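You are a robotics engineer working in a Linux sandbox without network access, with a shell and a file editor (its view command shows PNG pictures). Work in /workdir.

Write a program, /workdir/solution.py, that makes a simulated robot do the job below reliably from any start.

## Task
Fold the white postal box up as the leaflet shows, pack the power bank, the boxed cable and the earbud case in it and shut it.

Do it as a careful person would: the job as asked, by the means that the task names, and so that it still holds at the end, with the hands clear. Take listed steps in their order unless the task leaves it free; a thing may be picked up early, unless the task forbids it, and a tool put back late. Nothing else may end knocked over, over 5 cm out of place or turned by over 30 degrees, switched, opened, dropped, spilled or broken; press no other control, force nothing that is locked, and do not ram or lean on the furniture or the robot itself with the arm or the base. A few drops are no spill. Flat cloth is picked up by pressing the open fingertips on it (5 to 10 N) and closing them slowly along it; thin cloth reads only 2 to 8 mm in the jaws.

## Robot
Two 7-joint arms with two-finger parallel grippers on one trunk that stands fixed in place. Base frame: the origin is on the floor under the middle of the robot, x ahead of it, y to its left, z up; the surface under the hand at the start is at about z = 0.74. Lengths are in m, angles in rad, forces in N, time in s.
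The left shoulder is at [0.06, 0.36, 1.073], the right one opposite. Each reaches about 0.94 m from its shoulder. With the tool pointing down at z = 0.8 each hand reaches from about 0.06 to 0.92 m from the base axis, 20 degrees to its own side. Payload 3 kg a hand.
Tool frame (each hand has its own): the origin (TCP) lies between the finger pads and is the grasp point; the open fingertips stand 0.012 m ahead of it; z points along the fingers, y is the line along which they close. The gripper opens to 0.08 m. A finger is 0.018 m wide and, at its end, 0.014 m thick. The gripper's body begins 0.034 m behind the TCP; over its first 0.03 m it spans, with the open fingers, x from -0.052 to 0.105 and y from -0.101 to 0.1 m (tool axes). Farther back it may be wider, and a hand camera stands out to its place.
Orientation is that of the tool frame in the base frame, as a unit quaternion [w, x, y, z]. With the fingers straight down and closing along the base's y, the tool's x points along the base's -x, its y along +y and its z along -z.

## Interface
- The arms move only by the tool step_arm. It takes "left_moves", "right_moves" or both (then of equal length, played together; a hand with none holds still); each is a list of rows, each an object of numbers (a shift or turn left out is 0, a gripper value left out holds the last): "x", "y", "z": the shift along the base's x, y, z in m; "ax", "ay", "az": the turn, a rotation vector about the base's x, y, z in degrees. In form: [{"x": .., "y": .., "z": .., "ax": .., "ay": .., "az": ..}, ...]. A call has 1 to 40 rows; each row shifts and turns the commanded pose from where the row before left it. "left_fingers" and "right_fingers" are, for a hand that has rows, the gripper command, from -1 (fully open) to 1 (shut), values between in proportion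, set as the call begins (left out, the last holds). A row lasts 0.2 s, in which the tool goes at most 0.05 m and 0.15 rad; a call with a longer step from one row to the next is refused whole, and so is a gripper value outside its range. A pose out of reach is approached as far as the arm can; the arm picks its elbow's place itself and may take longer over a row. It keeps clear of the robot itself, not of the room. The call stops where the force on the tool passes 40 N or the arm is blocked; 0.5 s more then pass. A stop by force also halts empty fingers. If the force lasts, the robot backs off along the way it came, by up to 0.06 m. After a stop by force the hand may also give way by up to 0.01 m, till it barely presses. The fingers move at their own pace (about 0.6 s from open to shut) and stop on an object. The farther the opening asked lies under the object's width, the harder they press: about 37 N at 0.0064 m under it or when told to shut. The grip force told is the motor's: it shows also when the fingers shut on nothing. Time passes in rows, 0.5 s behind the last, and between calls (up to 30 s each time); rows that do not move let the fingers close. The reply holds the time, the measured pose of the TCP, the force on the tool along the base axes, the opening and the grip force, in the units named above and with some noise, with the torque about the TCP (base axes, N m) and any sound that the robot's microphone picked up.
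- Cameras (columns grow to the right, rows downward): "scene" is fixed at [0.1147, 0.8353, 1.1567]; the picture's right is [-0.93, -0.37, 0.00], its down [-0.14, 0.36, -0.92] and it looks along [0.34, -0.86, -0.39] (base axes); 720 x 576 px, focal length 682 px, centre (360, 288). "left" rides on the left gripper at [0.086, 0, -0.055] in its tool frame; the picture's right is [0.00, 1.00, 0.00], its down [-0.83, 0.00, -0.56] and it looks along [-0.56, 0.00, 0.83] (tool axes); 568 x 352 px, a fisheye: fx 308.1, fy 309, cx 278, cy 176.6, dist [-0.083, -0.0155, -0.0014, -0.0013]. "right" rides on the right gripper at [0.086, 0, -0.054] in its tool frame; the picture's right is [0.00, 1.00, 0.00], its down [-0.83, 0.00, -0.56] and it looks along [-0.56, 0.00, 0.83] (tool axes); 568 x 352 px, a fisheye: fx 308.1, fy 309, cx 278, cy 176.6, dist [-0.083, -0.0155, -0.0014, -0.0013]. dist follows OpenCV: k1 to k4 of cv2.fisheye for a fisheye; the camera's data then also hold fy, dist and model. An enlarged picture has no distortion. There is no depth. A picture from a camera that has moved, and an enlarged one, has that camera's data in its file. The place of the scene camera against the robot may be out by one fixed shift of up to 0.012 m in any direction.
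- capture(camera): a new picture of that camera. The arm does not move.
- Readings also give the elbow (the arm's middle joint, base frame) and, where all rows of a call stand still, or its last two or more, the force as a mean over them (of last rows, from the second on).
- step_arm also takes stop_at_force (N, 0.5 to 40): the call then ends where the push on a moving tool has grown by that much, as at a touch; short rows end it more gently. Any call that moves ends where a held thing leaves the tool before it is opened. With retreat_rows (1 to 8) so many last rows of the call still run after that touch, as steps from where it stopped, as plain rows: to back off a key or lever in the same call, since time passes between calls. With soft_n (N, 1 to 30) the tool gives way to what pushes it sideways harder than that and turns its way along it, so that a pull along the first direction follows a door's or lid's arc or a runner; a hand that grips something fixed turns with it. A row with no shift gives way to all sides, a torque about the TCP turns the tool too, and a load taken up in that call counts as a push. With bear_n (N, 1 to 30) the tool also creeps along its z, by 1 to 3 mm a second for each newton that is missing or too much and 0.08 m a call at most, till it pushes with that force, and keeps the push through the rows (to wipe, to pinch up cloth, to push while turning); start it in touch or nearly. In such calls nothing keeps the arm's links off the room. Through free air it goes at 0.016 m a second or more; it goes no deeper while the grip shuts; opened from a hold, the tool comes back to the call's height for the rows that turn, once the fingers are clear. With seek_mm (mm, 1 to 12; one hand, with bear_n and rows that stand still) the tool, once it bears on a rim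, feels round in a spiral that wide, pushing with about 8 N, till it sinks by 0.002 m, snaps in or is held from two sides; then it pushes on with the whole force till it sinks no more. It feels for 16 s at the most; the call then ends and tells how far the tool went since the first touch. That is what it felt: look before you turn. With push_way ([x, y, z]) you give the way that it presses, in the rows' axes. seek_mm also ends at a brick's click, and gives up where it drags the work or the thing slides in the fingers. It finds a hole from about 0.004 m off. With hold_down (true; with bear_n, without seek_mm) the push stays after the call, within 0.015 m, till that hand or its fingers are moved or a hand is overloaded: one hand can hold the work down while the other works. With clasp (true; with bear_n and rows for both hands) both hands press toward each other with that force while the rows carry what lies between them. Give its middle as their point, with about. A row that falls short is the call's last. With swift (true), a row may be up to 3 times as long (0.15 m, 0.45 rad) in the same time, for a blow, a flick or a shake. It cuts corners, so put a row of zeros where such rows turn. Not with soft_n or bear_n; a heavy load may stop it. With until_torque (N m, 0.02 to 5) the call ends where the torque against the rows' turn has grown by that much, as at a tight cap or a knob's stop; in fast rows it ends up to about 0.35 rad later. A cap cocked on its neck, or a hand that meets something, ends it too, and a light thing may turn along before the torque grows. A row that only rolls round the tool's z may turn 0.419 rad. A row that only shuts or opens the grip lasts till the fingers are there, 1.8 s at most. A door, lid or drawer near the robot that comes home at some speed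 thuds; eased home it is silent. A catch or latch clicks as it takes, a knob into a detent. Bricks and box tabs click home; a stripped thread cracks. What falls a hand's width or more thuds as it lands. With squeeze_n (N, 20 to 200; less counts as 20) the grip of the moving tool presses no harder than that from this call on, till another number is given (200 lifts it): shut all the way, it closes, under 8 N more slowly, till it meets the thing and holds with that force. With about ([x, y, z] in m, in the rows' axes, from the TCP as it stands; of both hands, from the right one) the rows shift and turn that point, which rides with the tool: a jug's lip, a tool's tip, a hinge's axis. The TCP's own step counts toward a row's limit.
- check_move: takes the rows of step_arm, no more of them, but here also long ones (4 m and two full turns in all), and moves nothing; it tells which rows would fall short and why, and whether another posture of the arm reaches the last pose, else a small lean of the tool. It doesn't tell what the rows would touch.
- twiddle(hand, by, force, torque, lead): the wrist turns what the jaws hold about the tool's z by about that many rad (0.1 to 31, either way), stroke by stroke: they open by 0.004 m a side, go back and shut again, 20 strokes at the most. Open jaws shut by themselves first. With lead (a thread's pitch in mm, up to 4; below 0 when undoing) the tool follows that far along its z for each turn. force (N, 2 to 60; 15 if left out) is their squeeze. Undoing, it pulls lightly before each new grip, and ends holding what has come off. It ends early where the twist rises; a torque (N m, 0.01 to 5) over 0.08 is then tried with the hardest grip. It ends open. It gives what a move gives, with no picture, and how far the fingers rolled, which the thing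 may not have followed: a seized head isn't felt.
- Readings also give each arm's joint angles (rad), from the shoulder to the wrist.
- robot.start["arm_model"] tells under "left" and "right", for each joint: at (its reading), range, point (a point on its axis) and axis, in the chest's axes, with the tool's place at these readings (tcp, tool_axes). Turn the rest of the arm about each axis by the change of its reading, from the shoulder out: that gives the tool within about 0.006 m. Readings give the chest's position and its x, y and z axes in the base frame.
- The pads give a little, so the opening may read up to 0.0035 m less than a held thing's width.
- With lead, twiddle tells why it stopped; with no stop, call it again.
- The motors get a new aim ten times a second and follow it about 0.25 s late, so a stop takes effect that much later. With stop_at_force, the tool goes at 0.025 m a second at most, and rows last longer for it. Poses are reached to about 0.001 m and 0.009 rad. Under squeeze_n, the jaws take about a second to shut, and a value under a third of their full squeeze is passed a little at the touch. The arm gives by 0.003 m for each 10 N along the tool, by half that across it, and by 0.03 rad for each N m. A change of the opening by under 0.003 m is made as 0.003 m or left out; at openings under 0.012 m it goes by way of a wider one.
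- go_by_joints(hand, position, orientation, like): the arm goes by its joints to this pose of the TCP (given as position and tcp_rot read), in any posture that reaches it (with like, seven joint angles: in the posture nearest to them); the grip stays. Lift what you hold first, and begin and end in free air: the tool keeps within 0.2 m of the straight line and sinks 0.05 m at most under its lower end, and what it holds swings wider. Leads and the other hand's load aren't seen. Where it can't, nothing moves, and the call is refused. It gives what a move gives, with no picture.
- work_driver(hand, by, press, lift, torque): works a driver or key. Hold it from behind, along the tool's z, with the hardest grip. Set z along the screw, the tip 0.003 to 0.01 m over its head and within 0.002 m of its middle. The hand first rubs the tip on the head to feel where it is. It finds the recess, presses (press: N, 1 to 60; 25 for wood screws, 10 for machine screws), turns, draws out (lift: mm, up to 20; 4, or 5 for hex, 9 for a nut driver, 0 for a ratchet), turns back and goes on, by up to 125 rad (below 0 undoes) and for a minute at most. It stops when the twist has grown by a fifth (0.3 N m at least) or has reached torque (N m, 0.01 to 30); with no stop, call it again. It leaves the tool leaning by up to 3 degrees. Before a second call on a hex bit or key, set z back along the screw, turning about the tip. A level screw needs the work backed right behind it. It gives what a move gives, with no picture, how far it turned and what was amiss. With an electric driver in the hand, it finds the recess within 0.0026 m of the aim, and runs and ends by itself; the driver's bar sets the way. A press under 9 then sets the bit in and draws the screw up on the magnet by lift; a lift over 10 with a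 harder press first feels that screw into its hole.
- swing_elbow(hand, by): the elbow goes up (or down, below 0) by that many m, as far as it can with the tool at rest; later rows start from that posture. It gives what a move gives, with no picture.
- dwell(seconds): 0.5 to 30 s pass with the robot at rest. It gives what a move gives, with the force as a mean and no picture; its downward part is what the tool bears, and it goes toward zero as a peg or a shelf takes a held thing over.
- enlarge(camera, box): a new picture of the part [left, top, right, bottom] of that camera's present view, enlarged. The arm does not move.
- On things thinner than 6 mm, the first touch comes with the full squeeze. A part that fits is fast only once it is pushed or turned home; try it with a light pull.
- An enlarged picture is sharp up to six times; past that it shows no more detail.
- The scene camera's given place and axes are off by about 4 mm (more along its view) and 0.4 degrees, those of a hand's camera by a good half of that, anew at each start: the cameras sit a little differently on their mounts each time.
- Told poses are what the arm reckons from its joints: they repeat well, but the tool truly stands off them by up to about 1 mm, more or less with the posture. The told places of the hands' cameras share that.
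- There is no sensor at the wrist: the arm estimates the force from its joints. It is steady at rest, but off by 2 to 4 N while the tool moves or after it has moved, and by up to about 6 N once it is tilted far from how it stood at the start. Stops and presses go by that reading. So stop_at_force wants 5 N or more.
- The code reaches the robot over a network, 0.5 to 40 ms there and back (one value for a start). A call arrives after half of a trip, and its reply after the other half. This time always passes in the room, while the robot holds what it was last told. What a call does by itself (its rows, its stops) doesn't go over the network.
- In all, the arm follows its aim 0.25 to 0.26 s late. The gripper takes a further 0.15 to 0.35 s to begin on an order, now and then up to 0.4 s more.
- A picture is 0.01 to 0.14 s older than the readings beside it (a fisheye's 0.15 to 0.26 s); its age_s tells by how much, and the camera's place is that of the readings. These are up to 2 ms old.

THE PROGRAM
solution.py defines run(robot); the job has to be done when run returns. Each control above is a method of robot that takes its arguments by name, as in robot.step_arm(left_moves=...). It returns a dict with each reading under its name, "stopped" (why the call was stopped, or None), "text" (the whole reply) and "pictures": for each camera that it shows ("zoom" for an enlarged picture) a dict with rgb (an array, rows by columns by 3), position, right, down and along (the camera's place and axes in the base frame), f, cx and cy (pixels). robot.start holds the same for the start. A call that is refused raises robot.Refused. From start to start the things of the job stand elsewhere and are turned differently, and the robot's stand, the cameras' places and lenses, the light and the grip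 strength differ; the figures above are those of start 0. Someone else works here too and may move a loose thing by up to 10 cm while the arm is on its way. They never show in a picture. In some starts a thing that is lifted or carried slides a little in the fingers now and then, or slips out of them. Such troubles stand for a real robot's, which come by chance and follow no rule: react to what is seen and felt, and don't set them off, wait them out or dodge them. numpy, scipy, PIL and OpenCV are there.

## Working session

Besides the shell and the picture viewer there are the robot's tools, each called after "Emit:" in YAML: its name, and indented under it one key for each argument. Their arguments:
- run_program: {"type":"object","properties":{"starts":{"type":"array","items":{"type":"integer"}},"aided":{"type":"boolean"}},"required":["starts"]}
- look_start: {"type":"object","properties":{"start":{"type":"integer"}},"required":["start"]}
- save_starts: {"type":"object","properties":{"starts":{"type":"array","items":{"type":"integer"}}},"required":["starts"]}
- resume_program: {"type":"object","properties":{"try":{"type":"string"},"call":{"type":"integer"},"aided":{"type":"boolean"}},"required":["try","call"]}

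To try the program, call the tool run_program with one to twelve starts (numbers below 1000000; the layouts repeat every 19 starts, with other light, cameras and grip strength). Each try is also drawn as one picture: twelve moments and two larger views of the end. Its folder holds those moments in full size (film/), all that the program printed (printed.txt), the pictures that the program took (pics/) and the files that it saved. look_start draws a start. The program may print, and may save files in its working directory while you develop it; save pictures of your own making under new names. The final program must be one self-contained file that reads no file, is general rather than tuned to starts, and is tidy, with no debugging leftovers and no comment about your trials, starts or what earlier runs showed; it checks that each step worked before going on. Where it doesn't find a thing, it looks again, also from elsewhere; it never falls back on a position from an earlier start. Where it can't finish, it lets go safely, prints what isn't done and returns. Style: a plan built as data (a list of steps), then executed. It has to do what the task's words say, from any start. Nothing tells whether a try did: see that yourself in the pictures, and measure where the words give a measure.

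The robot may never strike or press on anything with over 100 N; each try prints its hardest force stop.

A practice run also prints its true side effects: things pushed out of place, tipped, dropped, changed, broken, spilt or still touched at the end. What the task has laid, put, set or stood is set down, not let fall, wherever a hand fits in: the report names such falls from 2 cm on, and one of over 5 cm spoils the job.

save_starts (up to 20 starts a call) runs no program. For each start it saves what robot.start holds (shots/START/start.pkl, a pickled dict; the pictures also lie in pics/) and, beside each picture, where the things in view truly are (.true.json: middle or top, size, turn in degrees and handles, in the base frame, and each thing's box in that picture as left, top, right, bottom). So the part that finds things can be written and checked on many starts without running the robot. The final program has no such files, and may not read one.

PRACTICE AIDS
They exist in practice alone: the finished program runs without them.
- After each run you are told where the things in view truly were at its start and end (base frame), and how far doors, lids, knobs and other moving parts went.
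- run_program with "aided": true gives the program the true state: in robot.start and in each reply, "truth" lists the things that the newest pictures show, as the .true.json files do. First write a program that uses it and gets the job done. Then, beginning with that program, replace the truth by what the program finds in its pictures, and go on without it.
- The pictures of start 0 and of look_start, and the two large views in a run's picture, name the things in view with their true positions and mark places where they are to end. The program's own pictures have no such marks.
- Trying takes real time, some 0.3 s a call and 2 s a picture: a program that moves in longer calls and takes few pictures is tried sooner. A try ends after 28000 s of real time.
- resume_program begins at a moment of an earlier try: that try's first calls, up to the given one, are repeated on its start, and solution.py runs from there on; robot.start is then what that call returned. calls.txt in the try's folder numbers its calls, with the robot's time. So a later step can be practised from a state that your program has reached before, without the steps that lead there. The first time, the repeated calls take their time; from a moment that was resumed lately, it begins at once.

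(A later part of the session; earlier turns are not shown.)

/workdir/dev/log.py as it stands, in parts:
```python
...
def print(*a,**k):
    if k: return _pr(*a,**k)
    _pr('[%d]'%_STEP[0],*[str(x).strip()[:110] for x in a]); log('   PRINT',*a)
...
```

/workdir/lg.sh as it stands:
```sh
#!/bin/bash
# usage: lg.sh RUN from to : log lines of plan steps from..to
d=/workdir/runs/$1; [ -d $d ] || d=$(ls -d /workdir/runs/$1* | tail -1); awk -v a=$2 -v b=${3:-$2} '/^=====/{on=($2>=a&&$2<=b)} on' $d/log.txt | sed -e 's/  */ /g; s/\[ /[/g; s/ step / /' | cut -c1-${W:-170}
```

Emit:
resume_program:
  try: "128_start13"
  call: 108
  aided: true

```text
start 13: the program ran to its end; ended at 251 s after 101 calls; force stops 0; side effects: post box is still touched; picture: runs/137_start13/film.png
truly, at the start (base frame, m): white postal box middle [0.534, 0.122, 0.741], turned 170.0 degrees; power bank middle [0.437, 0.363, 0.75], turned 92.0 degrees; white postal box inside top [0.534, 0.121, 0.743], turned 170.0 degrees; boxed cable middle [0.593, -0.359, 0.75], turned -125.0 degrees; earbud case middle [0.755, -0.167, 0.75], turned 140.0 degrees; white postal box lid flap middle [0.485, -0.156, 0.741], turned to 0.0 degrees (shut 90.0, open 0.0); white postal box left lid wing middle [0.612, -0.091, 0.741], turned to 0.0 degrees (shut 90.0, open 0.0); white postal box front wall middle [0.552, 0.22, 0.741], turned to -0.0 degrees (shut 90.0, open 0.0); white postal box right side middle [0.412, 0.144, 0.741], turned to 0.0 degrees (shut 90.0, open 0.0); white postal box right front ear middle [0.43, 0.244, 0.741], turned to -0.0 degrees (shut 90.0, open 0.0); white postal box wall top middle [0.556, 0.246, 0.741], turned to -0.0 degrees (shut 90.0, open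 0.0); white postal box lid middle [0.5, -0.068, 0.741], turned to -0.0 degrees (shut 90.0, open 0.0); white postal box inner wall middle [0.561, 0.271, 0.741], turned to 0.0 degrees (shut 90.0, open 0.0); white postal box back wall middle [0.517, 0.025, 0.741], turned to -0.0 degrees (shut 90.0, open 0.0); white postal box right back ear middle [0.395, 0.047, 0.741], turned to 0.0 degrees (shut 90.0, open 0.0); white postal box left side middle [0.657, 0.101, 0.741], turned to 0.0 degrees (shut 90.0, open 0.0)
truly, at the end (base frame, m): white postal box middle [0.571, 0.059, 0.741], turned 177.0 degrees; power bank middle [0.53, 0.445, 0.75], turned 180.0 degrees; white postal box inside top [0.571, 0.057, 0.743], turned 177.0 degrees; boxed cable middle [0.593, -0.382, 0.75], turned -180.0 degrees; earbud case middle [0.801, -0.347, 0.75], turned -1.0 degrees; white postal box back wall middle [0.565, -0.04, 0.742], turned to 0.0 degrees (shut 90.0, open 0.0); white postal box left side middle [0.695, 0.052, 0.742], turned to 0.0 degrees (shut 90.0, open 0.0); white postal box right side middle [0.449, 0.066, 0.75], turned to 23.4 degrees (shut 90.0, open 0.0); white postal box front wall middle [0.576, 0.158, 0.742], turned to 0.0 degrees (shut 90.0, open 0.0); white postal box left back ear middle [0.689, -0.046, 0.742], turned to 0.0 degrees (shut 90.0, open 0.0); white postal box right back ear middle [0.443, -0.033, 0.75], turned to 0.0 degrees (shut 90.0, open 0.0); white postal box wall top middle [0.577, 0.184, 0.742], turned to -0.0 degrees (shut 90.0, open 0.0); white postal box lid middle [0.56, -0.134, 0.742], turned to -0.0 degrees (shut 90.0, open 0.0); white postal box inner wall middle [0.579, 0.209, 0.742], turned to -0.0 degrees (shut 90.0, open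 0.0); white postal box left front ear middle [0.7, 0.154, 0.742], turned to 0.0 degrees (shut 90.0, open 0.0); white postal box right front ear middle [0.454, 0.167, 0.75], turned to 0.0 degrees (shut 90.0, open 0.0)
truly, parts that move: white postal box lid flap turns from 90 (shut) to 0 (open) degrees: 0 at the start, 0 to 0 on the way, 0 at the end; white postal box left lid wing turns from 90 (shut) to 0 (open) degrees: 0 at the start, 0 to 0 on the way, 0 at the end; white postal box front wall turns from 90 (shut) to 0 (open) degrees: -0 at the start, -0 to -0 on the way, 0 at the end; white postal box right side turns from 90 (shut) to 0 (open) degrees: 0 at the start, 0 to 52.9 on the way, 23.4 at the end; white postal box right front ear turns from 90 (shut) to 0 (open) degrees: -0 at the start, -0 to -0 on the way, 0 at the end; white postal box wall top turns from 90 (shut) to 0 (open) degrees: -0 at the start, -0 to -0 on the way, -0 at the end; white postal box lid turns from 90 (shut) to 0 (open) degrees: -0 at the start, -0.1 to -0 on the way, -0 at the end; white postal box inner wall turns from 90 (shut) to 0 (open) degrees: 0 at the start, 0 to 0 on the way, -0 at the end
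more 0.0 side 0.0 {'step': 1.25} -0.0 r44.2 t-0.5 F14,5,-2 H[ 2  1 23] hz1.0 tilt0 box[ 0.9 -0.  -0.3]
 | 6.8 r43.9 t-0.5 F13,-4,-2 H[ 6  1 23] hz1.0 tilt0 box[ 3.   0.8 -0.8]
 | 11.6 r43.8 t-0.2 F13,-6,-4 H[ 7  1 23] hz1.0 tilt0 box[ 3.3  0.9 -1. ]
 | 11.7 r44.0 t-0.2 F13,-6,-4 H[ 8  1 23] hz1.0 tilt0 box[ 3.8  0.9 -1. ]
 | 13.2 r43.8 t-0.3 F13,-7,-2 H[ 8  2 23] hz1.0 tilt0 box[ 4.2  1.  -1.1]
 | 14.6 r43.9 t-0.1 F14,-7,-4 H[ 9  1 22] hz1.0 tilt0 box[ 4.3  1.  -1.2]
 | 14.6 r44.1 t-0.1 F15,-7,-5 H[ 9  1 22] hz1.0 tilt0 box[ 4.6  1.  -1.1]
 | SLIP
more 0.0 side 0.0 {'step': 1.25, 'push': 11, 'ramp': 0.1} 0.0 r44.2 t-0.4 F12,4,-5 H[ 1  1 22] hz1.0 tilt0 box[-0.2 -0.3 -0.2]
 | 8.5 r44.1 t-0.3 F12,-4,-4 H[ 4  2 21] hz1.0 tilt0 box[ 1.6  0.4 -0.6]
 | 12.2 r43.9 t-0.1 F11,-5,-4 H[ 4  1 21] hz1.0 tilt0 box[ 1.9  0.6 -0.7]
 | 14.4 r44.1 t-0.5 F11,-6,-3 H[ 5  1 21] hz1.0 tilt0 box[ 2.3  0.6 -0.6]
 | 15.0 r44.2 t-0.1 F11,-6,-4 H[ 5  1 21] hz1.0 tilt0 box[ 2.6  0.6 -0.7]
 | 15.7 r44.1 t-0.1 F12,-6,-6 H[ 5  2 21] hz1.0 tilt0 box[ 2.7  0.6 -0.7]
 | 16.8 r44.2 t-0.0 F11,-7,-5 H[ 6  1 21] hz1.0 tilt0 box[ 2.8  0.6 -0.7]
 | 17.6 r44.1 t0.0 F11,-7,-5 H[ 6  2 21] hz1.0 tilt0 box[ 2.8  0.6 -0.8]
 | 19.0 r44.1 t-0.1 F13,-6,-4 H[ 6  2 21] hz1.0 tilt0 box[ 3.   0.6 -0.8]
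 | 19.9 r44.1 t-0.0 F14,-7,-6 H[ 6  1 21] hz1.0 tilt0 box[ 3.2  0.9 -0.9]
 | 52.9 r44.1 t0.2 F27,-8,-5 H[10  2 20] hz1.0 tilt0 box[ 4.7  1.6 -1.1]

nside=0/0 nside=29/23
[3] END call 209 t=250
```

```bash
cd /workdir; ls runs/*/trials.jsonl | tr '\n' ' '; python3 - <<'E'
import json,glob,numpy as np,collections
T=[]
for f in glob.glob('/workdir/runs/12[3-79]*/trials.jsonl'):
    for l in open(f):
        t=json.loads(l); t['run']=f.split('/')[3]
        if 'a' in t and 'b' in t and 'tilt' in t: T.append(t)
D=collections.defaultdict(list)
for t in T:
    if 2<=t['tilt']<=4: D[t['side'],t.get('push',15),t['tilt'],round(t['ramp'],2)].append(t)
for k in sorted(D):
    U=D[k]; ok=[t for t in U if t['b']['F']>5]
    print(k,'%d/%d'%(len(ok),len(U)),'Fa %.1f'%np.mean([t['a']['F'] for t in U]),'Fb %.1f min %.1f'%(np.mean([t['b']['F'] for t in ok] or [0]),min([t['b']['F'] for t in ok] or [0])))
E
```

```text
runs/126_start10/trials.jsonl runs/126_start2/trials.jsonl runs/126_start4/trials.jsonl runs/127_start12/trials.jsonl runs/127_start2/trials.jsonl runs/127_start5/trials.jsonl runs/127_start7/trials.jsonl runs/129_start13/trials.jsonl runs/129_start15/trials.jsonl (-1, 13.0, 2.5, 0.0) 3/3 Fa 12.1 Fb 11.5 min 10.6
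(-1, 13.0, 4.0, 0.0) 5/5 Fa 11.9 Fb 10.6 min 9.3
(-1, 13.0, 4.0, 0.15) 3/3 Fa 12.0 Fb 13.9 min 13.4
(-1, 15, 2.5, 0.05) 25/25 Fa 13.9 Fb 12.2 min 9.3
(-1, 15.0, 2.5, 0.15) 3/3 Fa 13.9 Fb 13.3 min 12.7
(-1, 15, 2.5, 0.17) 17/17 Fa 14.5 Fb 14.3 min 11.0
(-1, 15, 3.7, 0.05) 20/20 Fa 13.6 Fb 11.8 min 8.2
(-1, 15, 3.7, 0.17) 17/17 Fa 14.1 Fb 14.1 min 10.6
(-1, 15.0, 4.0, 0.0) 4/4 Fa 13.6 Fb 12.3 min 11.7
(-1, 15.0, 4.0, 0.15) 6/6 Fa 13.8 Fb 14.0 min 12.3
(-1, 17.0, 2.5, 0.0) 3/3 Fa 15.3 Fb 13.7 min 13.2
(-1, 17.0, 2.5, 0.15) 3/3 Fa 16.3 Fb 16.2 min 14.7
(-1, 17.0, 4.0, 0.0) 4/4 Fa 15.5 Fb 13.1 min 12.1
(-1, 17.0, 4.0, 0.15) 1/1 Fa 15.3 Fb 15.8 min 15.8
(1, 13.0, 2.5, 0.0) 4/4 Fa 12.0 Fb 10.0 min 8.5
(1, 13.0, 2.5, 0.15) 3/3 Fa 11.4 Fb 12.7 min 11.0
(1, 13.0, 4.0, 0.15) 2/2 Fa 11.6 Fb 14.4 min 13.4
(1, 15.0, 2.5, 0.0) 2/2 Fa 14.1 Fb 11.7 min 11.0
(1, 15.0, 2.5, 0.15) 4/4 Fa 14.1 Fb 15.6 min 15.1
(1, 15.0, 4.0, 0.0) 5/5 Fa 13.7 Fb 13.0 min 11.9
(1, 15.0, 4.0, 0.15) 4/4 Fa 13.6 Fb 14.9 min 13.7
(1, 17.0, 2.5, 0.0) 3/3 Fa 15.7 Fb 14.5 min 12.7
(1, 17.0, 2.5, 0.15) 5/5 Fa 16.0 Fb 17.9 min 16.8
(1, 17.0, 4.0, 0.0) 4/4 Fa 16.1 Fb 14.4 min 13.6
(1, 17.0, 4.0, 0.15) 4/4 Fa 16.0 Fb 17.0 min 16.1
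(2, 13.0, 2.5, 0.0) 3/4 Fa 12.1 Fb 10.8 min 10.7
(2, 13.0, 2.5, 0.15) 2/2 Fa 11.8 Fb 12.9 min 12.7
(2, 13.0, 4.0, 0.0) 1/3 Fa 12.2 Fb 12.6 min 12.6
(2, 15.0, 2.5, 0.0) 3/3 Fa 13.1 Fb 12.6 min 11.7
(2, 15.0, 2.5, 0.15) 5/5 Fa 14.0 Fb 14.4 min 12.4
(2, 15.0, 4.0, 0.0) 0/2 Fa 13.4 Fb 0.0 min 0.0
(2, 15.0, 4.0, 0.15) 1/4 Fa 13.8 Fb 14.6 min 14.6
(2, 17.0, 2.5, 0.0) 1/1 Fa 15.5 Fb 13.8 min 13.8
(2, 17.0, 2.5, 0.15) 3/3 Fa 15.6 Fb 16.7 min 16.3
(2, 17.0, 4.0, 0.0) 0/2 Fa 15.2 Fb 0.0 min 0.0
(2, 17.0, 4.0, 0.15) 0/4 Fa 15.5 Fb 0.0 min 0.0
(3, 13.0, 2.5, 0.0) 4/4 Fa 12.4 Fb 12.7 min 10.6
(3, 13.0, 2.5, 0.15) 5/5 Fa 12.0 Fb 16.4 min 15.5
(3, 13.0, 4.0, 0.0) 1/1 Fa 13.2 Fb 14.8 min 14.8
(3, 13.0, 4.0, 0.15) 5/5 Fa 12.5 Fb 17.6 min 14.9
(3, 15.0, 2.5, 0.0) 1/1 Fa 14.2 Fb 15.1 min 15.1
(3, 15.0, 4.0, 0.0) 5/5 Fa 13.9 Fb 13.5 min 12.3
(3, 15.0, 4.0, 0.15) 3/4 Fa 14.2 Fb 17.9 min 17.2
(3, 17.0, 2.5, 0.0) 4/4 Fa 15.9 Fb 14.5 min 13.0
(3, 17.0, 4.0, 0.0) 4/4 Fa 15.7 Fb 15.6 min 14.6
(3, 17.0, 4.0, 0.15) 3/3 Fa 16.0 Fb 19.1 min 16.8
```

```bash
cd /workdir; W=190 ./lg.sh 128_start9 31 | head -60; cat runs/128_start9/printed.txt | cut -c1-170 | head -40
```

```text
===== 31 shut the lid call 747
748 t1229 *L [113.5 309.5 169.6] F[0 1 1] o80 e47 j0.9 e33 j0.6
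749 t1230 go_b *L [112.4 309.1 169.8] F[-2 1 2] o80 e46 j0.8 e33 j0.6
750 t1230 *W [84.9 -155.4 170.1] F[0 0 -1] o80 e46 j0.8 e34 j0.6
751 t1234 go_b *W [84.8 -155.3 170.2] F[1 1 -1] o80 e46 j0.8 e67 j1.5
752 t1237 *W [-0.8 -134.7 169.6] F[2 -1 0] o80 e46 j0.8 e64 j1.2
 LOOK (753, 'right') [-1.3 0.2 -0. ] | x 0.3663 y -0.1866 yaw 3.41
 AGREE [475. 26814. 875.]
755 t1240 *W [-0.9 -76.9 55.6] F[1 0 1] o80 e46 j0.8 e64 j0.3
756 t1241 *W [-0.2 -77.1 47.5] F[-1 -3 32] o80 e46 j0.8 e64 j0.3
757 t1244 *L [0.2 220.4 190.9] F[-2 1 3] o80 W [0.2 -77.8 46.9] F[0 -2 29] o80 e35 j1.1 e64 j0.3
 LOOK (758, 'left') [-1.8 0.4 -0. ] | x 0.3658 y -0.1864 yaw 3.41
 AGREE [358.4 47963. 651. ]
760 t1246 *L [113.4 313.2 170.1] F[0 2 1] o80 W [0.7 -77.8 46.6] F[0 -2 28] o80 e39 j1.0 e64 j0.3
761 t1250 go_b *L [113. 310.6 170.3] F[-2 2 2] o80 W [0.5 -78. 46.2] F[0 -2 27] o80 e46 j0.9 e64 j0.3
762 t1251 *L [0.3 286.5 57.1] F[-1 2 4] o24 W [0.6 -78.2 45.9] F[0 -2 27] o80 e40 j-0.1 e64 j0.3
763 t1253 *L [0.1 271.4 20.1] F[0 2 2] o24 W [0.6 -78.2 45.9] F[0 -4 27] o80 e42 j0.1 e64 j0.3
764 t1256 *L [-0.3 272. 20. ] F[0 2 1] o3 W [0.6 -78.2 45.8] F[1 -3 26] o80 e42 j0.1 e64 j0.3
765 t1264 *L [0.1 160.4 179.8] F[1 2 3] o3 W [0.8 -77.9 45.8] F[0 -4 25] o80 e27 j1.5 e64 j0.3
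766 t1265 *L [0.1 141.8 187.6] F[1 3 3] o3 W [0.9 -77.9 45.7] F[0 -4 25] o80 e24 j1.7 e64 j0.3
767 t1272 dwel W [0.9 -77.9 45.7] F[0 -4 25] o80 e24 j1.7 e64 j0.3
768 t1275 *L [-0.1 237.7 115. ] F[2 1 6] o3 W [0.8 -78. 45.5] F[0 -5 24] o80 e36 j0.7 e64 j0.3
769 t1276 *L [-0.3 237.5 115.5] F[1 0 4] o39 W [0.8 -78. 45.5] F[1 -4 24] o80 e36 j0.7 e64 j0.3
770 t1278 *L [0.1 233.4 155.5] F[0 0 2] o39 W [0.8 -78. 45.5] F[0 -5 23] o80 e38 j0.8 e64 j0.3
771 t1280 *L [0.7 227.2 83.3] F[0 2 4] o80 W [0.9 -78. 45.4] F[0 -3 23] o80 e37 j-0.4 e64 j0.3
772 t1289 *L [-0.2 -10.4 183.1] F[-2 6 3] o80 W [0.9 -78. 45.4] F[0 -4 23] o80 e28 j0.1 e64 j0.3
773 t1295 *L [1. 51.8 69.6] F[-3 5 3] o80 W [1. -78. 45.3] F[0 -5 24] o80 e24 j-0.6 e64 j0.3
774 t1297 *W [0. -124.6 55.2] F[1 1 -1] o80 e24 j-0.6 e65 j0.5
775 t1299 *L [0.5 42.4 54.8] F[-1 3 5] o80 e22 j-0.1 e65 j0.5
776 t1300 *W [0. -115.6 62.5] F[1 -1 -1] o80 e22 j-0.1 e65 j0.7
777 t1305 L [1. 42.5 56.5] F[-2 6 8] o79 *W [-0.1 -68.6 52.5] F[-1 -4 -2] o80 e22 j-0.1 e64 j0.6
778 t1306 *L [0.6 40. 47. ] F[1 5 6] o79 *W [0.6 -74.3 52.1] F[0 -4 -1] o80 e21 j0.1 e64 j0.6
779 t1309 *W [0.6 -122.1 75.3] F[1 0 0] o80 d[0.6 15.8 -11.5] e21 j0.1 e68 j1.1
 PRINT the arm stopped: row 7 (row 7: the arm would meet the robot's body; short by 0.009 m and 0.0 rad)
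780 t1310 *W [0.6 -121.9 75.1] F[1 0 0] o80 e21 j0.1 e68 j1.1
781 t1311 *W [0.5 -122.5 80.6] F[2 1 -1] o80 e21 j0.1 e67 j1.3
782 t1312 *W [-1.9 -162.4 81.2] F[1 1 -1] o80 e21 j0.1 e67 j1.2
783 t1312 *L [0.2 38.9 46.5] F[1 3 3] o80 e21 j0.1 e67 j1.2
784 t1314 *L [0.1 39.3 79.9] F[-1 2 2] o80 e23 j0.2 e67 j1.2
785 t1314 *L [2. 78.7 80.1] F[-2 2 2] o80 e25 j0.1 e67 j1.2
786 t1316 *L [112.5 305.6 170.2] F[0 0 2] o80 e44 j0.4 e67 j1.2
787 t1320 go_b *L [113. 309.9 169.7] F[-1 0 3] o80 e46 j0.8 e67 j1.2
788 t1321 *W [85.5 -149.6 171.8] F[0 0 -1] o80 e46 j0.8 e68 j1.2
789 t1322 go_b *W [85.2 -154.2 169.6] F[0 0 0] o80 e46 j0.8 e64 j1.3
790 t1324 *L [112.9 311. 350.7] F[0 1 1] o80 *W [85.1 -153.5 351.2] F[1 0 -1] o80 e50 j1.3 e63 j1.6
791 t1327 *L [129.6 430. 390.5] F[-2 1 3] o80 *W [100. -69.2 390.1] F[1 0 0] o80 e51 j1.4 e53 j1.4
794 t1328 *L [70.4 432.9 389.3] F[0 2 1] o80 *W [39.7 -65.4 390.4] F[2 0 -1] o80 e50 j1.7 e52 j1.7
 PRINT look x4 796 [298.9 182.7 -4. ] bwall=-11/86 lid=11/85 lflap=65/91
 LOOK (796, 'right') [298.9 182.7 -4. ] bwall=-11/86 lid=11/85 lflap=65/91 | x 0.6668 y -0.0092 yaw -0.28
 AGREE [220.3 11732.5 282.5]
798 t1346 *L [-212.4 139. 171.1] F[-1 2 2] o80 e22 j1.2 e52 j1.7
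799 t1349 go_b *L [-207.1 138. 169.7] F[-1 2 2] o80 e46 j0.8 e52 j1.7
800 t1350 *W [-210.2 -327.2 171.2] F[1 1 0] o80 e46 j0.8 e50 j1.2
801 t1353 go_b *W [-205.4 -327.1 169.7] F[2 1 -1] o80 e46 j0.8 e60 j1.0
802 t1356 *L [0.2 330.2 169.9] F[-1 -1 2] o80 e51 j1.0 e60 j1.0
803 t1358 *W [0.3 -134. 169.6] F[0 0 1] o80 e51 j1.0 e45 j1.2
 PRINT MISFIT x2 805 [298.9 182.7 -4. ] bwall=-11/86 lid=11/85 lflap=65/91
 LOOK (805, 'right') [298.9 182.7 -4. ] bwall=-11/86 lid=11/85 lflap=65/91 | x 0.6668 y -0.0092 yaw -0.28
 AGREE [70.2 22394. 7797.5]
 PRINT the box doesn't lie as expected
[12] heard click, click
[12] the arm stopped: row 3 (row 3: joint 5, 6 at its end (1 is at the shoulder); short by 0.011 m and 0.017 rad)
[16] the arm stopped: row 12 (row 12: the arm would meet the other arm; short by 0.007 m and 0.035 rad)
[29] the arm stopped: row 1 (row 1: the arm would meet the other arm; short by 0.022 m and 0.0 rad)
[29] look x2 614 [-1.2 -9.2  0. ] 
[29] look 617 [ -1.1 -28.1   0.2] 
[29] the power bank doesn't reach the bottom
[29] look x2 662 [-1.6 -9.2  0. ] 
[30] the boxed cable doesn't reach the bottom
[30] look x2 723 [-1.6 -9.2 -0.1] 
[31] the arm stopped: row 7 (row 7: the arm would meet the robot's body; short by 0.009 m and 0.0 rad)
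[31] look x4 796 [298.9 182.7  -4. ] bwall=-11/86 lid=11/85 lflap=65/91
[31] MISFIT x2 805 [298.9 182.7  -4. ] bwall=-11/86 lid=11/85 lflap=65/91
[31] the box doesn't lie as expected
[31] look x4 821 [274.2 272.6 -14.6] bwall=-11/86 lid=11/85 lflap=65/91
[31] MISFIT x2 830 [274.2 272.6 -14.6] bwall=-11/86 lid=11/85 lflap=65/91
[31] the box doesn't lie as expected
[31] look x4 846 None bwall=-11/86 lid=11/85 lflap=65/91
[31] the arm stopped: stopped in row 11 (left hand): the force on the tool passed its limit at 40 N (the readings a
[31] MISFIT x4 867 None bwall=-11/86 lid=11/85 lflap=65/91
[31] the box doesn't lie as expected
fside=42/25 nside=1/2 nside=37/30 fside=94/93 nside=93/93 ffear=94/? nfear=88/90 iwall=13/10 fwall=39/39 iwall=12/11 fbear=86/89 nbear=34/32 nbear=90/93 fwing=25/26 fwing
[31] NOT DONE
```

```bash
cd /workdir; W=170 ./lg.sh 128_start9 29 | grep -B9 -m1 "PRINT the arm"; echo; W=170 ./lg.sh 128_start9 16 | grep -B6 -A1 -m1 "PRINT the arm"; echo;  W=170 ./lg.sh 128_start9 12 | grep -B6 -A3 -m1 "PRINT the arm"; echo; for r in runs/1{08,14,22,28}_*; do grep -h "LOOK.*bwall" $r/log.txt | tail -1 | cut -c1-100; done; echo; W=170 ./lg.sh 128_start13 18 | grep -E "LOOK|PRINT|\*L.*F\[.* (8|9|1[0-9])\]" | head -30
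```

```text
582 t979 *L [78.3 680.4 6.3] F[-1 2 3] o46 e41 j0.1 e34 j0.6
583 t980 dwel e41 j0.1 e34 j0.6
584 t988 *L [-47.5 39.9 64.8] F[1 0 -1] o46 e19 j0.6 e34 j0.6
585 t989 *L [-50.2 20.7 65.1] F[1 1 0] o46 e18 j0.6 e34 j0.6
 STICK 34
587 t993 *L [-49.4 20.9 9. ] F[-1 0 2] o46 d[-0.5 -0.1 2.2] row 12 (left hand): the force on the tool changed by as much as e16 j0.5 e34 j0.6
588 t994 *L [-49.4 20.9 8.9] F[-1 0 2] o53 e16 j0.5 e34 j0.6
589 t996 *L [-49.5 20.9 79.2] F[0 2 1] o53 e19 j0.6 e34 j0.6
590 t997 *L [-49.6 20.9 83.2] F[0 2 2] o80 d[-0.2 0. -46.8] e19 j0.6 e34 j0.6
 PRINT the arm stopped: row 1 (row 1: the arm would meet the other arm; short by 0.022 m and 0.0 rad)

===== 16 fold the near back ear in call 323
324 t544 L [-2.8 249.1 5.8] F[-2 3 22] o80 *W [-141.8 85.1 79.3] F[1 -1 1] o0 d[-1.5 -2.4 -0.7] e49 j-0.1 e19 j0.5
325 t546 L [-2.8 249.1 5.8] F[-1 0 23] o80 *W [-141. 84.7 10.1] F[2 0 1] o0 d[-0.6 -2.8 -0.9] e49 j-0.1 e15 j0.4
326 t548 L [-2.8 249.1 5.8] F[0 0 22] o80 *W [-83.9 106.2 10.7] F[-1 1 1] o0 d[-13.3 60.2 -0.5] e49 j-0.1 e13 j0.8
 PRINT the arm stopped: row 12 (row 12: the arm would meet the other arm; short by 0.007 m and 0.035 rad)
327 t549 L [-2.8 249.1 5.8] F[-1 0 22] o80 *W [-84.1 105.2 34.5] F[0 2 -1] o0 e49 j-0.1 e14 j0.8

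272 t455 *W [-2.8 -80.8 5.2] F[1 2 4] o13 d[-3. -6. 0.8] e44 j0.3 e20 j-0.5
273 t456 *W [-2.8 -79. 5.1] F[-2 -1 8] o9 e44 j0.3 e22 j-0.5
274 t457 *W [-2.5 -78.8 4.1] F[-3 -2 20] o9 click, click e44 j0.3 e22 j-0.5
 PRINT heard click, click
275 t459 *W [-2.5 -79.2 3.8] F[0 1 0] o20 d[-2.9 -6.6 6.8] e44 j0.3 e22 j-0.5
276 t461 *W [-4.5 -79.1 68.7] F[0 -1 -1] o80 d[-3.7 54. -101.5] e44 j0.3 e23 j-0.6
 PRINT the arm stopped: row 3 (row 3: joint 5, 6 at its end (1 is at the shoulder); short by 0.011 m and 0.017 rad)
277 t461 *L [0.5 190.5 79.4] F[-2 2 2] o80 e44 j0.3 e23 j-0.6
278 t462 *L [0.6 230.8 79.7] F[0 1 2] o80 e44 j0.3 e23 j-0.6
279 t463 *W [-4.4 -79.2 68.7] F[0 -1 0] o80 e44 j0.3 e23 j-0.6

   LOOK (645, 'right') [-1.   1.7  0.2] bwall=90/87 lid=90/93 | x 0.4334 y -0.0059 yaw -0.71
   LOOK (715, 'right') [-0.   2.6 -0.2] bwall=90/87 lid=88/91 | x 0.5143 y -0.0520 yaw 1.09
   LOOK (691, 'right') [-1.3 -0.8  0. ] bwall=85/87 lid=105/93 | x 0.5011 y -0.0442 yaw -0.27
   LOOK (1081, 'right') [-1.  -0.5 -0.4] bwall=84/87 lid=103/93 | x 0.4934 y -0.0529 yaw -2.93
   LOOK (737, 'right') [ 0.2 -0.5  0.1] bwall=87/87 lid=92/92 | x 0.5038 y -0.0599 yaw 2.08
   LOOK (582, 'left') [ 0.9 -3.1 -0.2] bwall=80/87 lid=99/93 | x 0.5006 y 0.0747 yaw 177.85
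   LOOK (622, 'right') [ 0.3  2.6 -0.3] bwall=90/87 lid=89/93 | x 0.4792 y -0.0530 yaw 1.17
   LOOK (791, 'right') [0.1 0.3 0.4] bwall=87/87 lid=93/93 | x 0.4797 y -0.0583 yaw 1.67
   LOOK (850, 'right') [-2.3 -1.3 -0.5] bwall=84/87 lid=108/93 | x 0.4650 y -0.0486 yaw 1.10
   LOOK (648, 'right') [-0.1 -2.7 -0.4] bwall=84/87 lid=96/94 | x 0.3724 y -0.1969 yaw -1.58
   LOOK (693, 'right') [-1.4  0.4  0.1] bwall=83/87 lid=108/93 | x 0.5588 y -0.0699 yaw 0.07
   LOOK (867, 'right') None bwall=-11/86 lid=11/85 lflap=65/91 | x 0.6956 y 0.0175 yaw -18.64

 LOOK (676, 'left') [0.5 1.4 -0.2] | x 0.5795 y 0.0566 yaw 175.34
681 t1013 *L [-0. 204.7 4.1] F[-4 2 9] o60 e34 j0.7 e42 j0.9
682 t1014 *L [-0. 204.7 4.1] F[-2 1 9] o60 e34 j0.7 e42 j0.9
683 t1017 *L [0.7 202.3 4.2] F[-3 1 9] o60 e34 j0.7 e42 j0.9
 LOOK (690, 'right') [1. 0.2 -0.1] | x 0.5801 y 0.0578 yaw 175.42
695 t1031 *L [0.5 205.7 4.2] F[-3 2 10] o60 e34 j0.7 e42 j0.9
696 t1032 *L [0.5 205.8 4.2] F[0 0 10] o60 e34 j0.7 e42 j0.9
697 t1036 *L [1.7 204.3 4.5] F[-2 -2 9] o60 e34 j0.7 e42 j0.9
 LOOK (704, 'right') [0.9 0.4 -0.1] | x 0.5800 y 0.0578 yaw 175.45
709 t1048 *L [0.5 204.5 4.2] F[-4 2 10] o60 e34 j0.7 e42 j0.9
710 t1049 *L [0.4 204.6 4.2] F[-2 -1 9] o60 e34 j0.7 e42 j0.9
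711 t1053 *L [1.1 202.6 4.1] F[0 -1 8] o60 e34 j0.7 e42 j0.8
 LOOK (718, 'right') [1.3 0.7 -0.1] | x 0.5803 y 0.0578 yaw 175.41
723 t1066 *L [0. 205.2 4.2] F[-3 3 10] o60 e35 j0.7 e42 j0.9
724 t1066 *L [0. 205.2 4.2] F[-1 1 11] o60 e35 j0.7 e42 j0.9
725 t1070 *L [1.6 203.5 4.1] F[-2 1 8] o60 e35 j0.7 e42 j0.9
 LOOK (732, 'right') [0.8 0.5 -0.1] | x 0.5799 y 0.0584 yaw 175.55
 PRINT the box doesn't follow the fingers
 LOOK (748, 'right') [-0.6 -1. 0.1] | x 0.5787 y 0.0599 yaw 175.78
 LOOK (757, 'right') [-0.1 0.4 0.1] | x 0.5790 y 0.0585 yaw 175.81
 LOOK (764, 'left') [-0.9 0.7 0.1] | x 0.5782 y 0.0583 yaw 175.78
769 t1117 *L [0.3 204.6 4.4] F[-3 1 8] o60 e35 j0.7 e42 j0.9
770 t1121 *L [1.9 202.7 4.3] F[-4 0 9] o60 e35 j0.7 e42 j0.9
 LOOK (777, 'right') [0.5 0.6 0.1] | x 0.5792 y 0.0585 yaw 175.87
782 t1134 *L [-0.5 204.9 4.3] F[-4 1 11] o60 e35 j0.7 e42 j0.9
783 t1137 *L [0.3 203.1 4.2] F[0 0 10] o60 e35 j0.7 e42 j0.9
 LOOK (790, 'right') [0.8 0.7 -0.1] | x 0.5794 y 0.0587 yaw 175.88
795 t1151 *L [0.1 204.9 4.2] F[-4 2 10] o60 e34 j0.7 e42 j0.9
796 t1152 *L [0. 204.8 4.2] F[-2 -1 10] o60 e34 j0.7 e42 j0.9
797 t1156 *L [0.7 204. 4.1] F[2 0 8] o59 e34 j0.7 e42 j0.9
```

```bash
cd /workdir && ls && wc -l dev/core.py dev/eyes.py dev/fold.py && cat mk.sh mkd.sh && cat dev/core.py
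```

```text
__pycache__
dev
lg.sh
mk.sh
mkd.sh
pics
pr.sh
res.sh
runs
shots
solution.py
start0
summ.py
tr.sh
  156 dev/core.py
  284 dev/eyes.py
  880 dev/fold.py
 1320 total
#!/bin/bash
cd /workdir; cat "$@" > solution.py; python3 -m py_compile solution.py
#!/bin/bash
# usage: mkd.sh "python dict args for CFG" [extra files]
cd /workdir; c="$1"; shift; cat dev/core.py dev/eyes.py dev/fold.py dev/dbg.py dev/log.py "$@" > solution.py; echo "CFG.update($c)" >> solution.py; python3 -m py_compile solution.py
"""Fold the postal box, pack the three things in it and shut it."""
from collections import namedtuple
from contextlib import suppress
from itertools import product

import cv2
import numpy as np
from scipy.ndimage import binary_fill_holes
from scipy.optimize import least_squares
from scipy.spatial.transform import Rotation

HANDS = ("left", "right")
TABLE_Z = 0.74
DOWN = np.diag([-1.0, 1.0, -1.0])
ELBOW_UP = [0.0, -0.3, 0.0, 2.6, 0.0, 0.85, 0.0]
ELBOW_OUT = [-1.0, 0.65, 1.35, 2.5, -0.85, 0.85, 0.97]      # leaves room for the other wrist
TIP = 12            # the fingertips stand this far ahead of the TCP
SHOULDER = (0.06, 0.36)
ELBOW_ROOM = 0.305  # nearer to its shoulder than this, a hand can only stay low over the table
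REACH = 0.785       # and farther from it, the wrist doesn't get


def sin(degrees):
    return np.sin(np.radians(degrees))


def cos(degrees):
    return np.cos(np.radians(degrees))


def turn(axis, degrees):
    return Rotation.from_euler(axis, degrees, degrees=True).as_matrix()


def steps(first, last, most):
    """Values from first to last, both included, at most `most` apart."""
    return np.linspace(first, last, int(np.ceil(abs(last - first) / most)) + 1)


def off_shoulder(place):
    """The shortest shift that gives the elbow room with the hand at `place`."""
    way = np.array([place[0] - SHOULDER[0], place[1] - np.copysign(SHOULDER[1], place[1]), 0])
    return way * max(ELBOW_ROOM / np.linalg.norm(way) - 1, 0)


class Failed(Exception):
    """A step did not do what it should."""


class Slipped(Failed):
    """A move ended because what was between the jaws came free."""


# ---------------------------------------------------------------- moving the arms

class Arms:
    """Turns lists of poses (place in m, rotation matrix) into rows for step_arm."""

    def __init__(self, robot):
        self.robot = robot
        self.last, self.sounds = robot.start, ""
        self.aim = {hand: self.pose(hand) for hand in HANDS}

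    def pose(self, hand):
        w, x, y, z = self.last[hand + "_tcp_rot"]
        return np.array(self.last[hand + "_position"]), Rotation.from_quat([x, y, z, w]).as_matrix()

    def force(self, hand):
        return np.array(self.last[hand + "_force"])

    def opening(self, hand):
        return 1000 * self.last[hand + "_opening"]

    def rows(self, hand, poses, pace, spin):
        """The poses passed row by row, no more than `pace` mm and `spin` degrees apart."""
        out, (p, r) = [], self.aim[hand]
        for q, s in poses:
            w = Rotation.from_matrix(s @ r.T).as_rotvec()
            n = int(np.ceil(max(1e-6, 1000 * np.linalg.norm(q - p) / pace, np.degrees(np.linalg.norm(w)) / spin)))
            out += [(p + (q - p) * k / n, Rotation.from_rotvec(w * k / n).as_matrix() @ r) for k in range(1, n + 1)]
            p, r = q, s
        return out

    def deltas(self, hand, path):
        out, (p, r) = [], self.aim[hand]
        for q, s in path:
            w = Rotation.from_matrix(s @ r.T).as_rotvec(degrees=True)
            out.append(dict(zip(("x", "y", "z", "ax", "ay", "az"), map(float, (*(q - p), *w)))))
            p, r = q, s
        return out

    def move(self, goals, pace=40, spin=8, jaws=None, rest=0, **options):
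        """Takes each hand of `goals` through its poses; `jaws` gives openings in mm."""
        paths = {hand: self.rows(hand, poses or [self.aim[hand]], pace, spin) for hand, poses in goals.items()}
        length = max(map(len, paths.values())) + rest
        paths = {hand: path + [path[-1]] * (length - len(path)) for hand, path in paths.items()}
        for hand, width in (jaws or {}).items():
            options[hand + "_fingers"] = float(1 - width / 40)
        for i in range(0, length, 40):
            moves = {hand + "_moves": self.deltas(hand, path[i:i + 40]) for hand, path in paths.items()}
            self.last = self.robot.step_arm(**moves, **options)
            self.sounds += str(self.last.get("heard", ""))
            trouble = self.last["stopped"] or next((v for k, v in self.last.items() if "out of reach" in k), None)
            if trouble:
                self.aim.update({hand: self.pose(hand) for hand in paths})
                raise (Slipped if "left the tool" in trouble else Failed)("the arm stopped: %s" % trouble)
            self.aim.update({hand: path[i:i + 40][-1] for hand, path in paths.items()})

    def by_joints(self, hand, pose, posture, roll):
        """Takes the hand to the pose, if possible in that posture, with the wrist turned on by `roll` degrees."""
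        x, y, z, w = map(float, Rotation.from_matrix(pose[1]).as_quat())
        like = [*posture[:6], posture[6] + float(np.radians(roll))]
        for _ in range(2):
            with suppress(self.robot.Refused):
                self.last = self.robot.go_by_joints(hand=hand, position=pose[0].tolist(), orientation=[w, x, y, z], like=like)
                self.aim[hand] = self.pose(hand)
                return
            self.move({hand: [pose]})

    def reckon(self, hand):
        """For a hand at rest in free air: catches up with its true aim, which creeps a little under load."""
        if np.linalg.norm(self.aim[hand][0] - self.pose(hand)[0]) > 0.002:
            self.aim[hand] = self.pose(hand)

    def grip(self, hand, width, **options):
        self.move({hand: []}, jaws={hand: width}, **options)

    def wait(self, seconds):
        self.last = self.robot.dwell(seconds=seconds)


class Frame:
    """The box's own axes, in mm: origin on the table under the middle of its floor, x away from
    the robot, y toward the lid. With the lid on the robot's right they are a mirror image, and
    the two arms swap their parts."""

    def __init__(self, x, y, yaw):
        self.x, self.y, self.yaw = x, y, yaw
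        self.mirror = 1 if cos(yaw) > 0 else -1
        self.origin = np.array([x, y, TABLE_Z])
        self.axes = turn("z", yaw) @ np.diag([self.mirror, 1, 1])
        self.lid_hand, self.front_hand = HANDS[::self.mirror]

    def world(self, point):
        return self.origin + np.asarray(point, float) @ self.axes.T / 1000

    def local(self, point):
        return 1000 * (np.asarray(point, float) - self.origin) @ self.axes

    def pose(self, point, yaw, lean=(0, 0), part=(0, 0)):
        """The tool's pose that puts a part of the fingertips at `point`. The fingers point down, the
        camera is toward -x turned by `yaw`, and the wrist leans toward +x and +y by `lean` degrees.
        `part` is the way from the middle of the tips to that part, before the leaning."""
        tilt = turn("y", lean[0]) @ turn("x", -lean[1])
        place = np.asarray(point, float) - tilt @ [*part, -TIP]
        return self.world(place), self.axes @ tilt @ turn("z", yaw) @ DOWN @ np.diag([1, self.mirror, 1])
```

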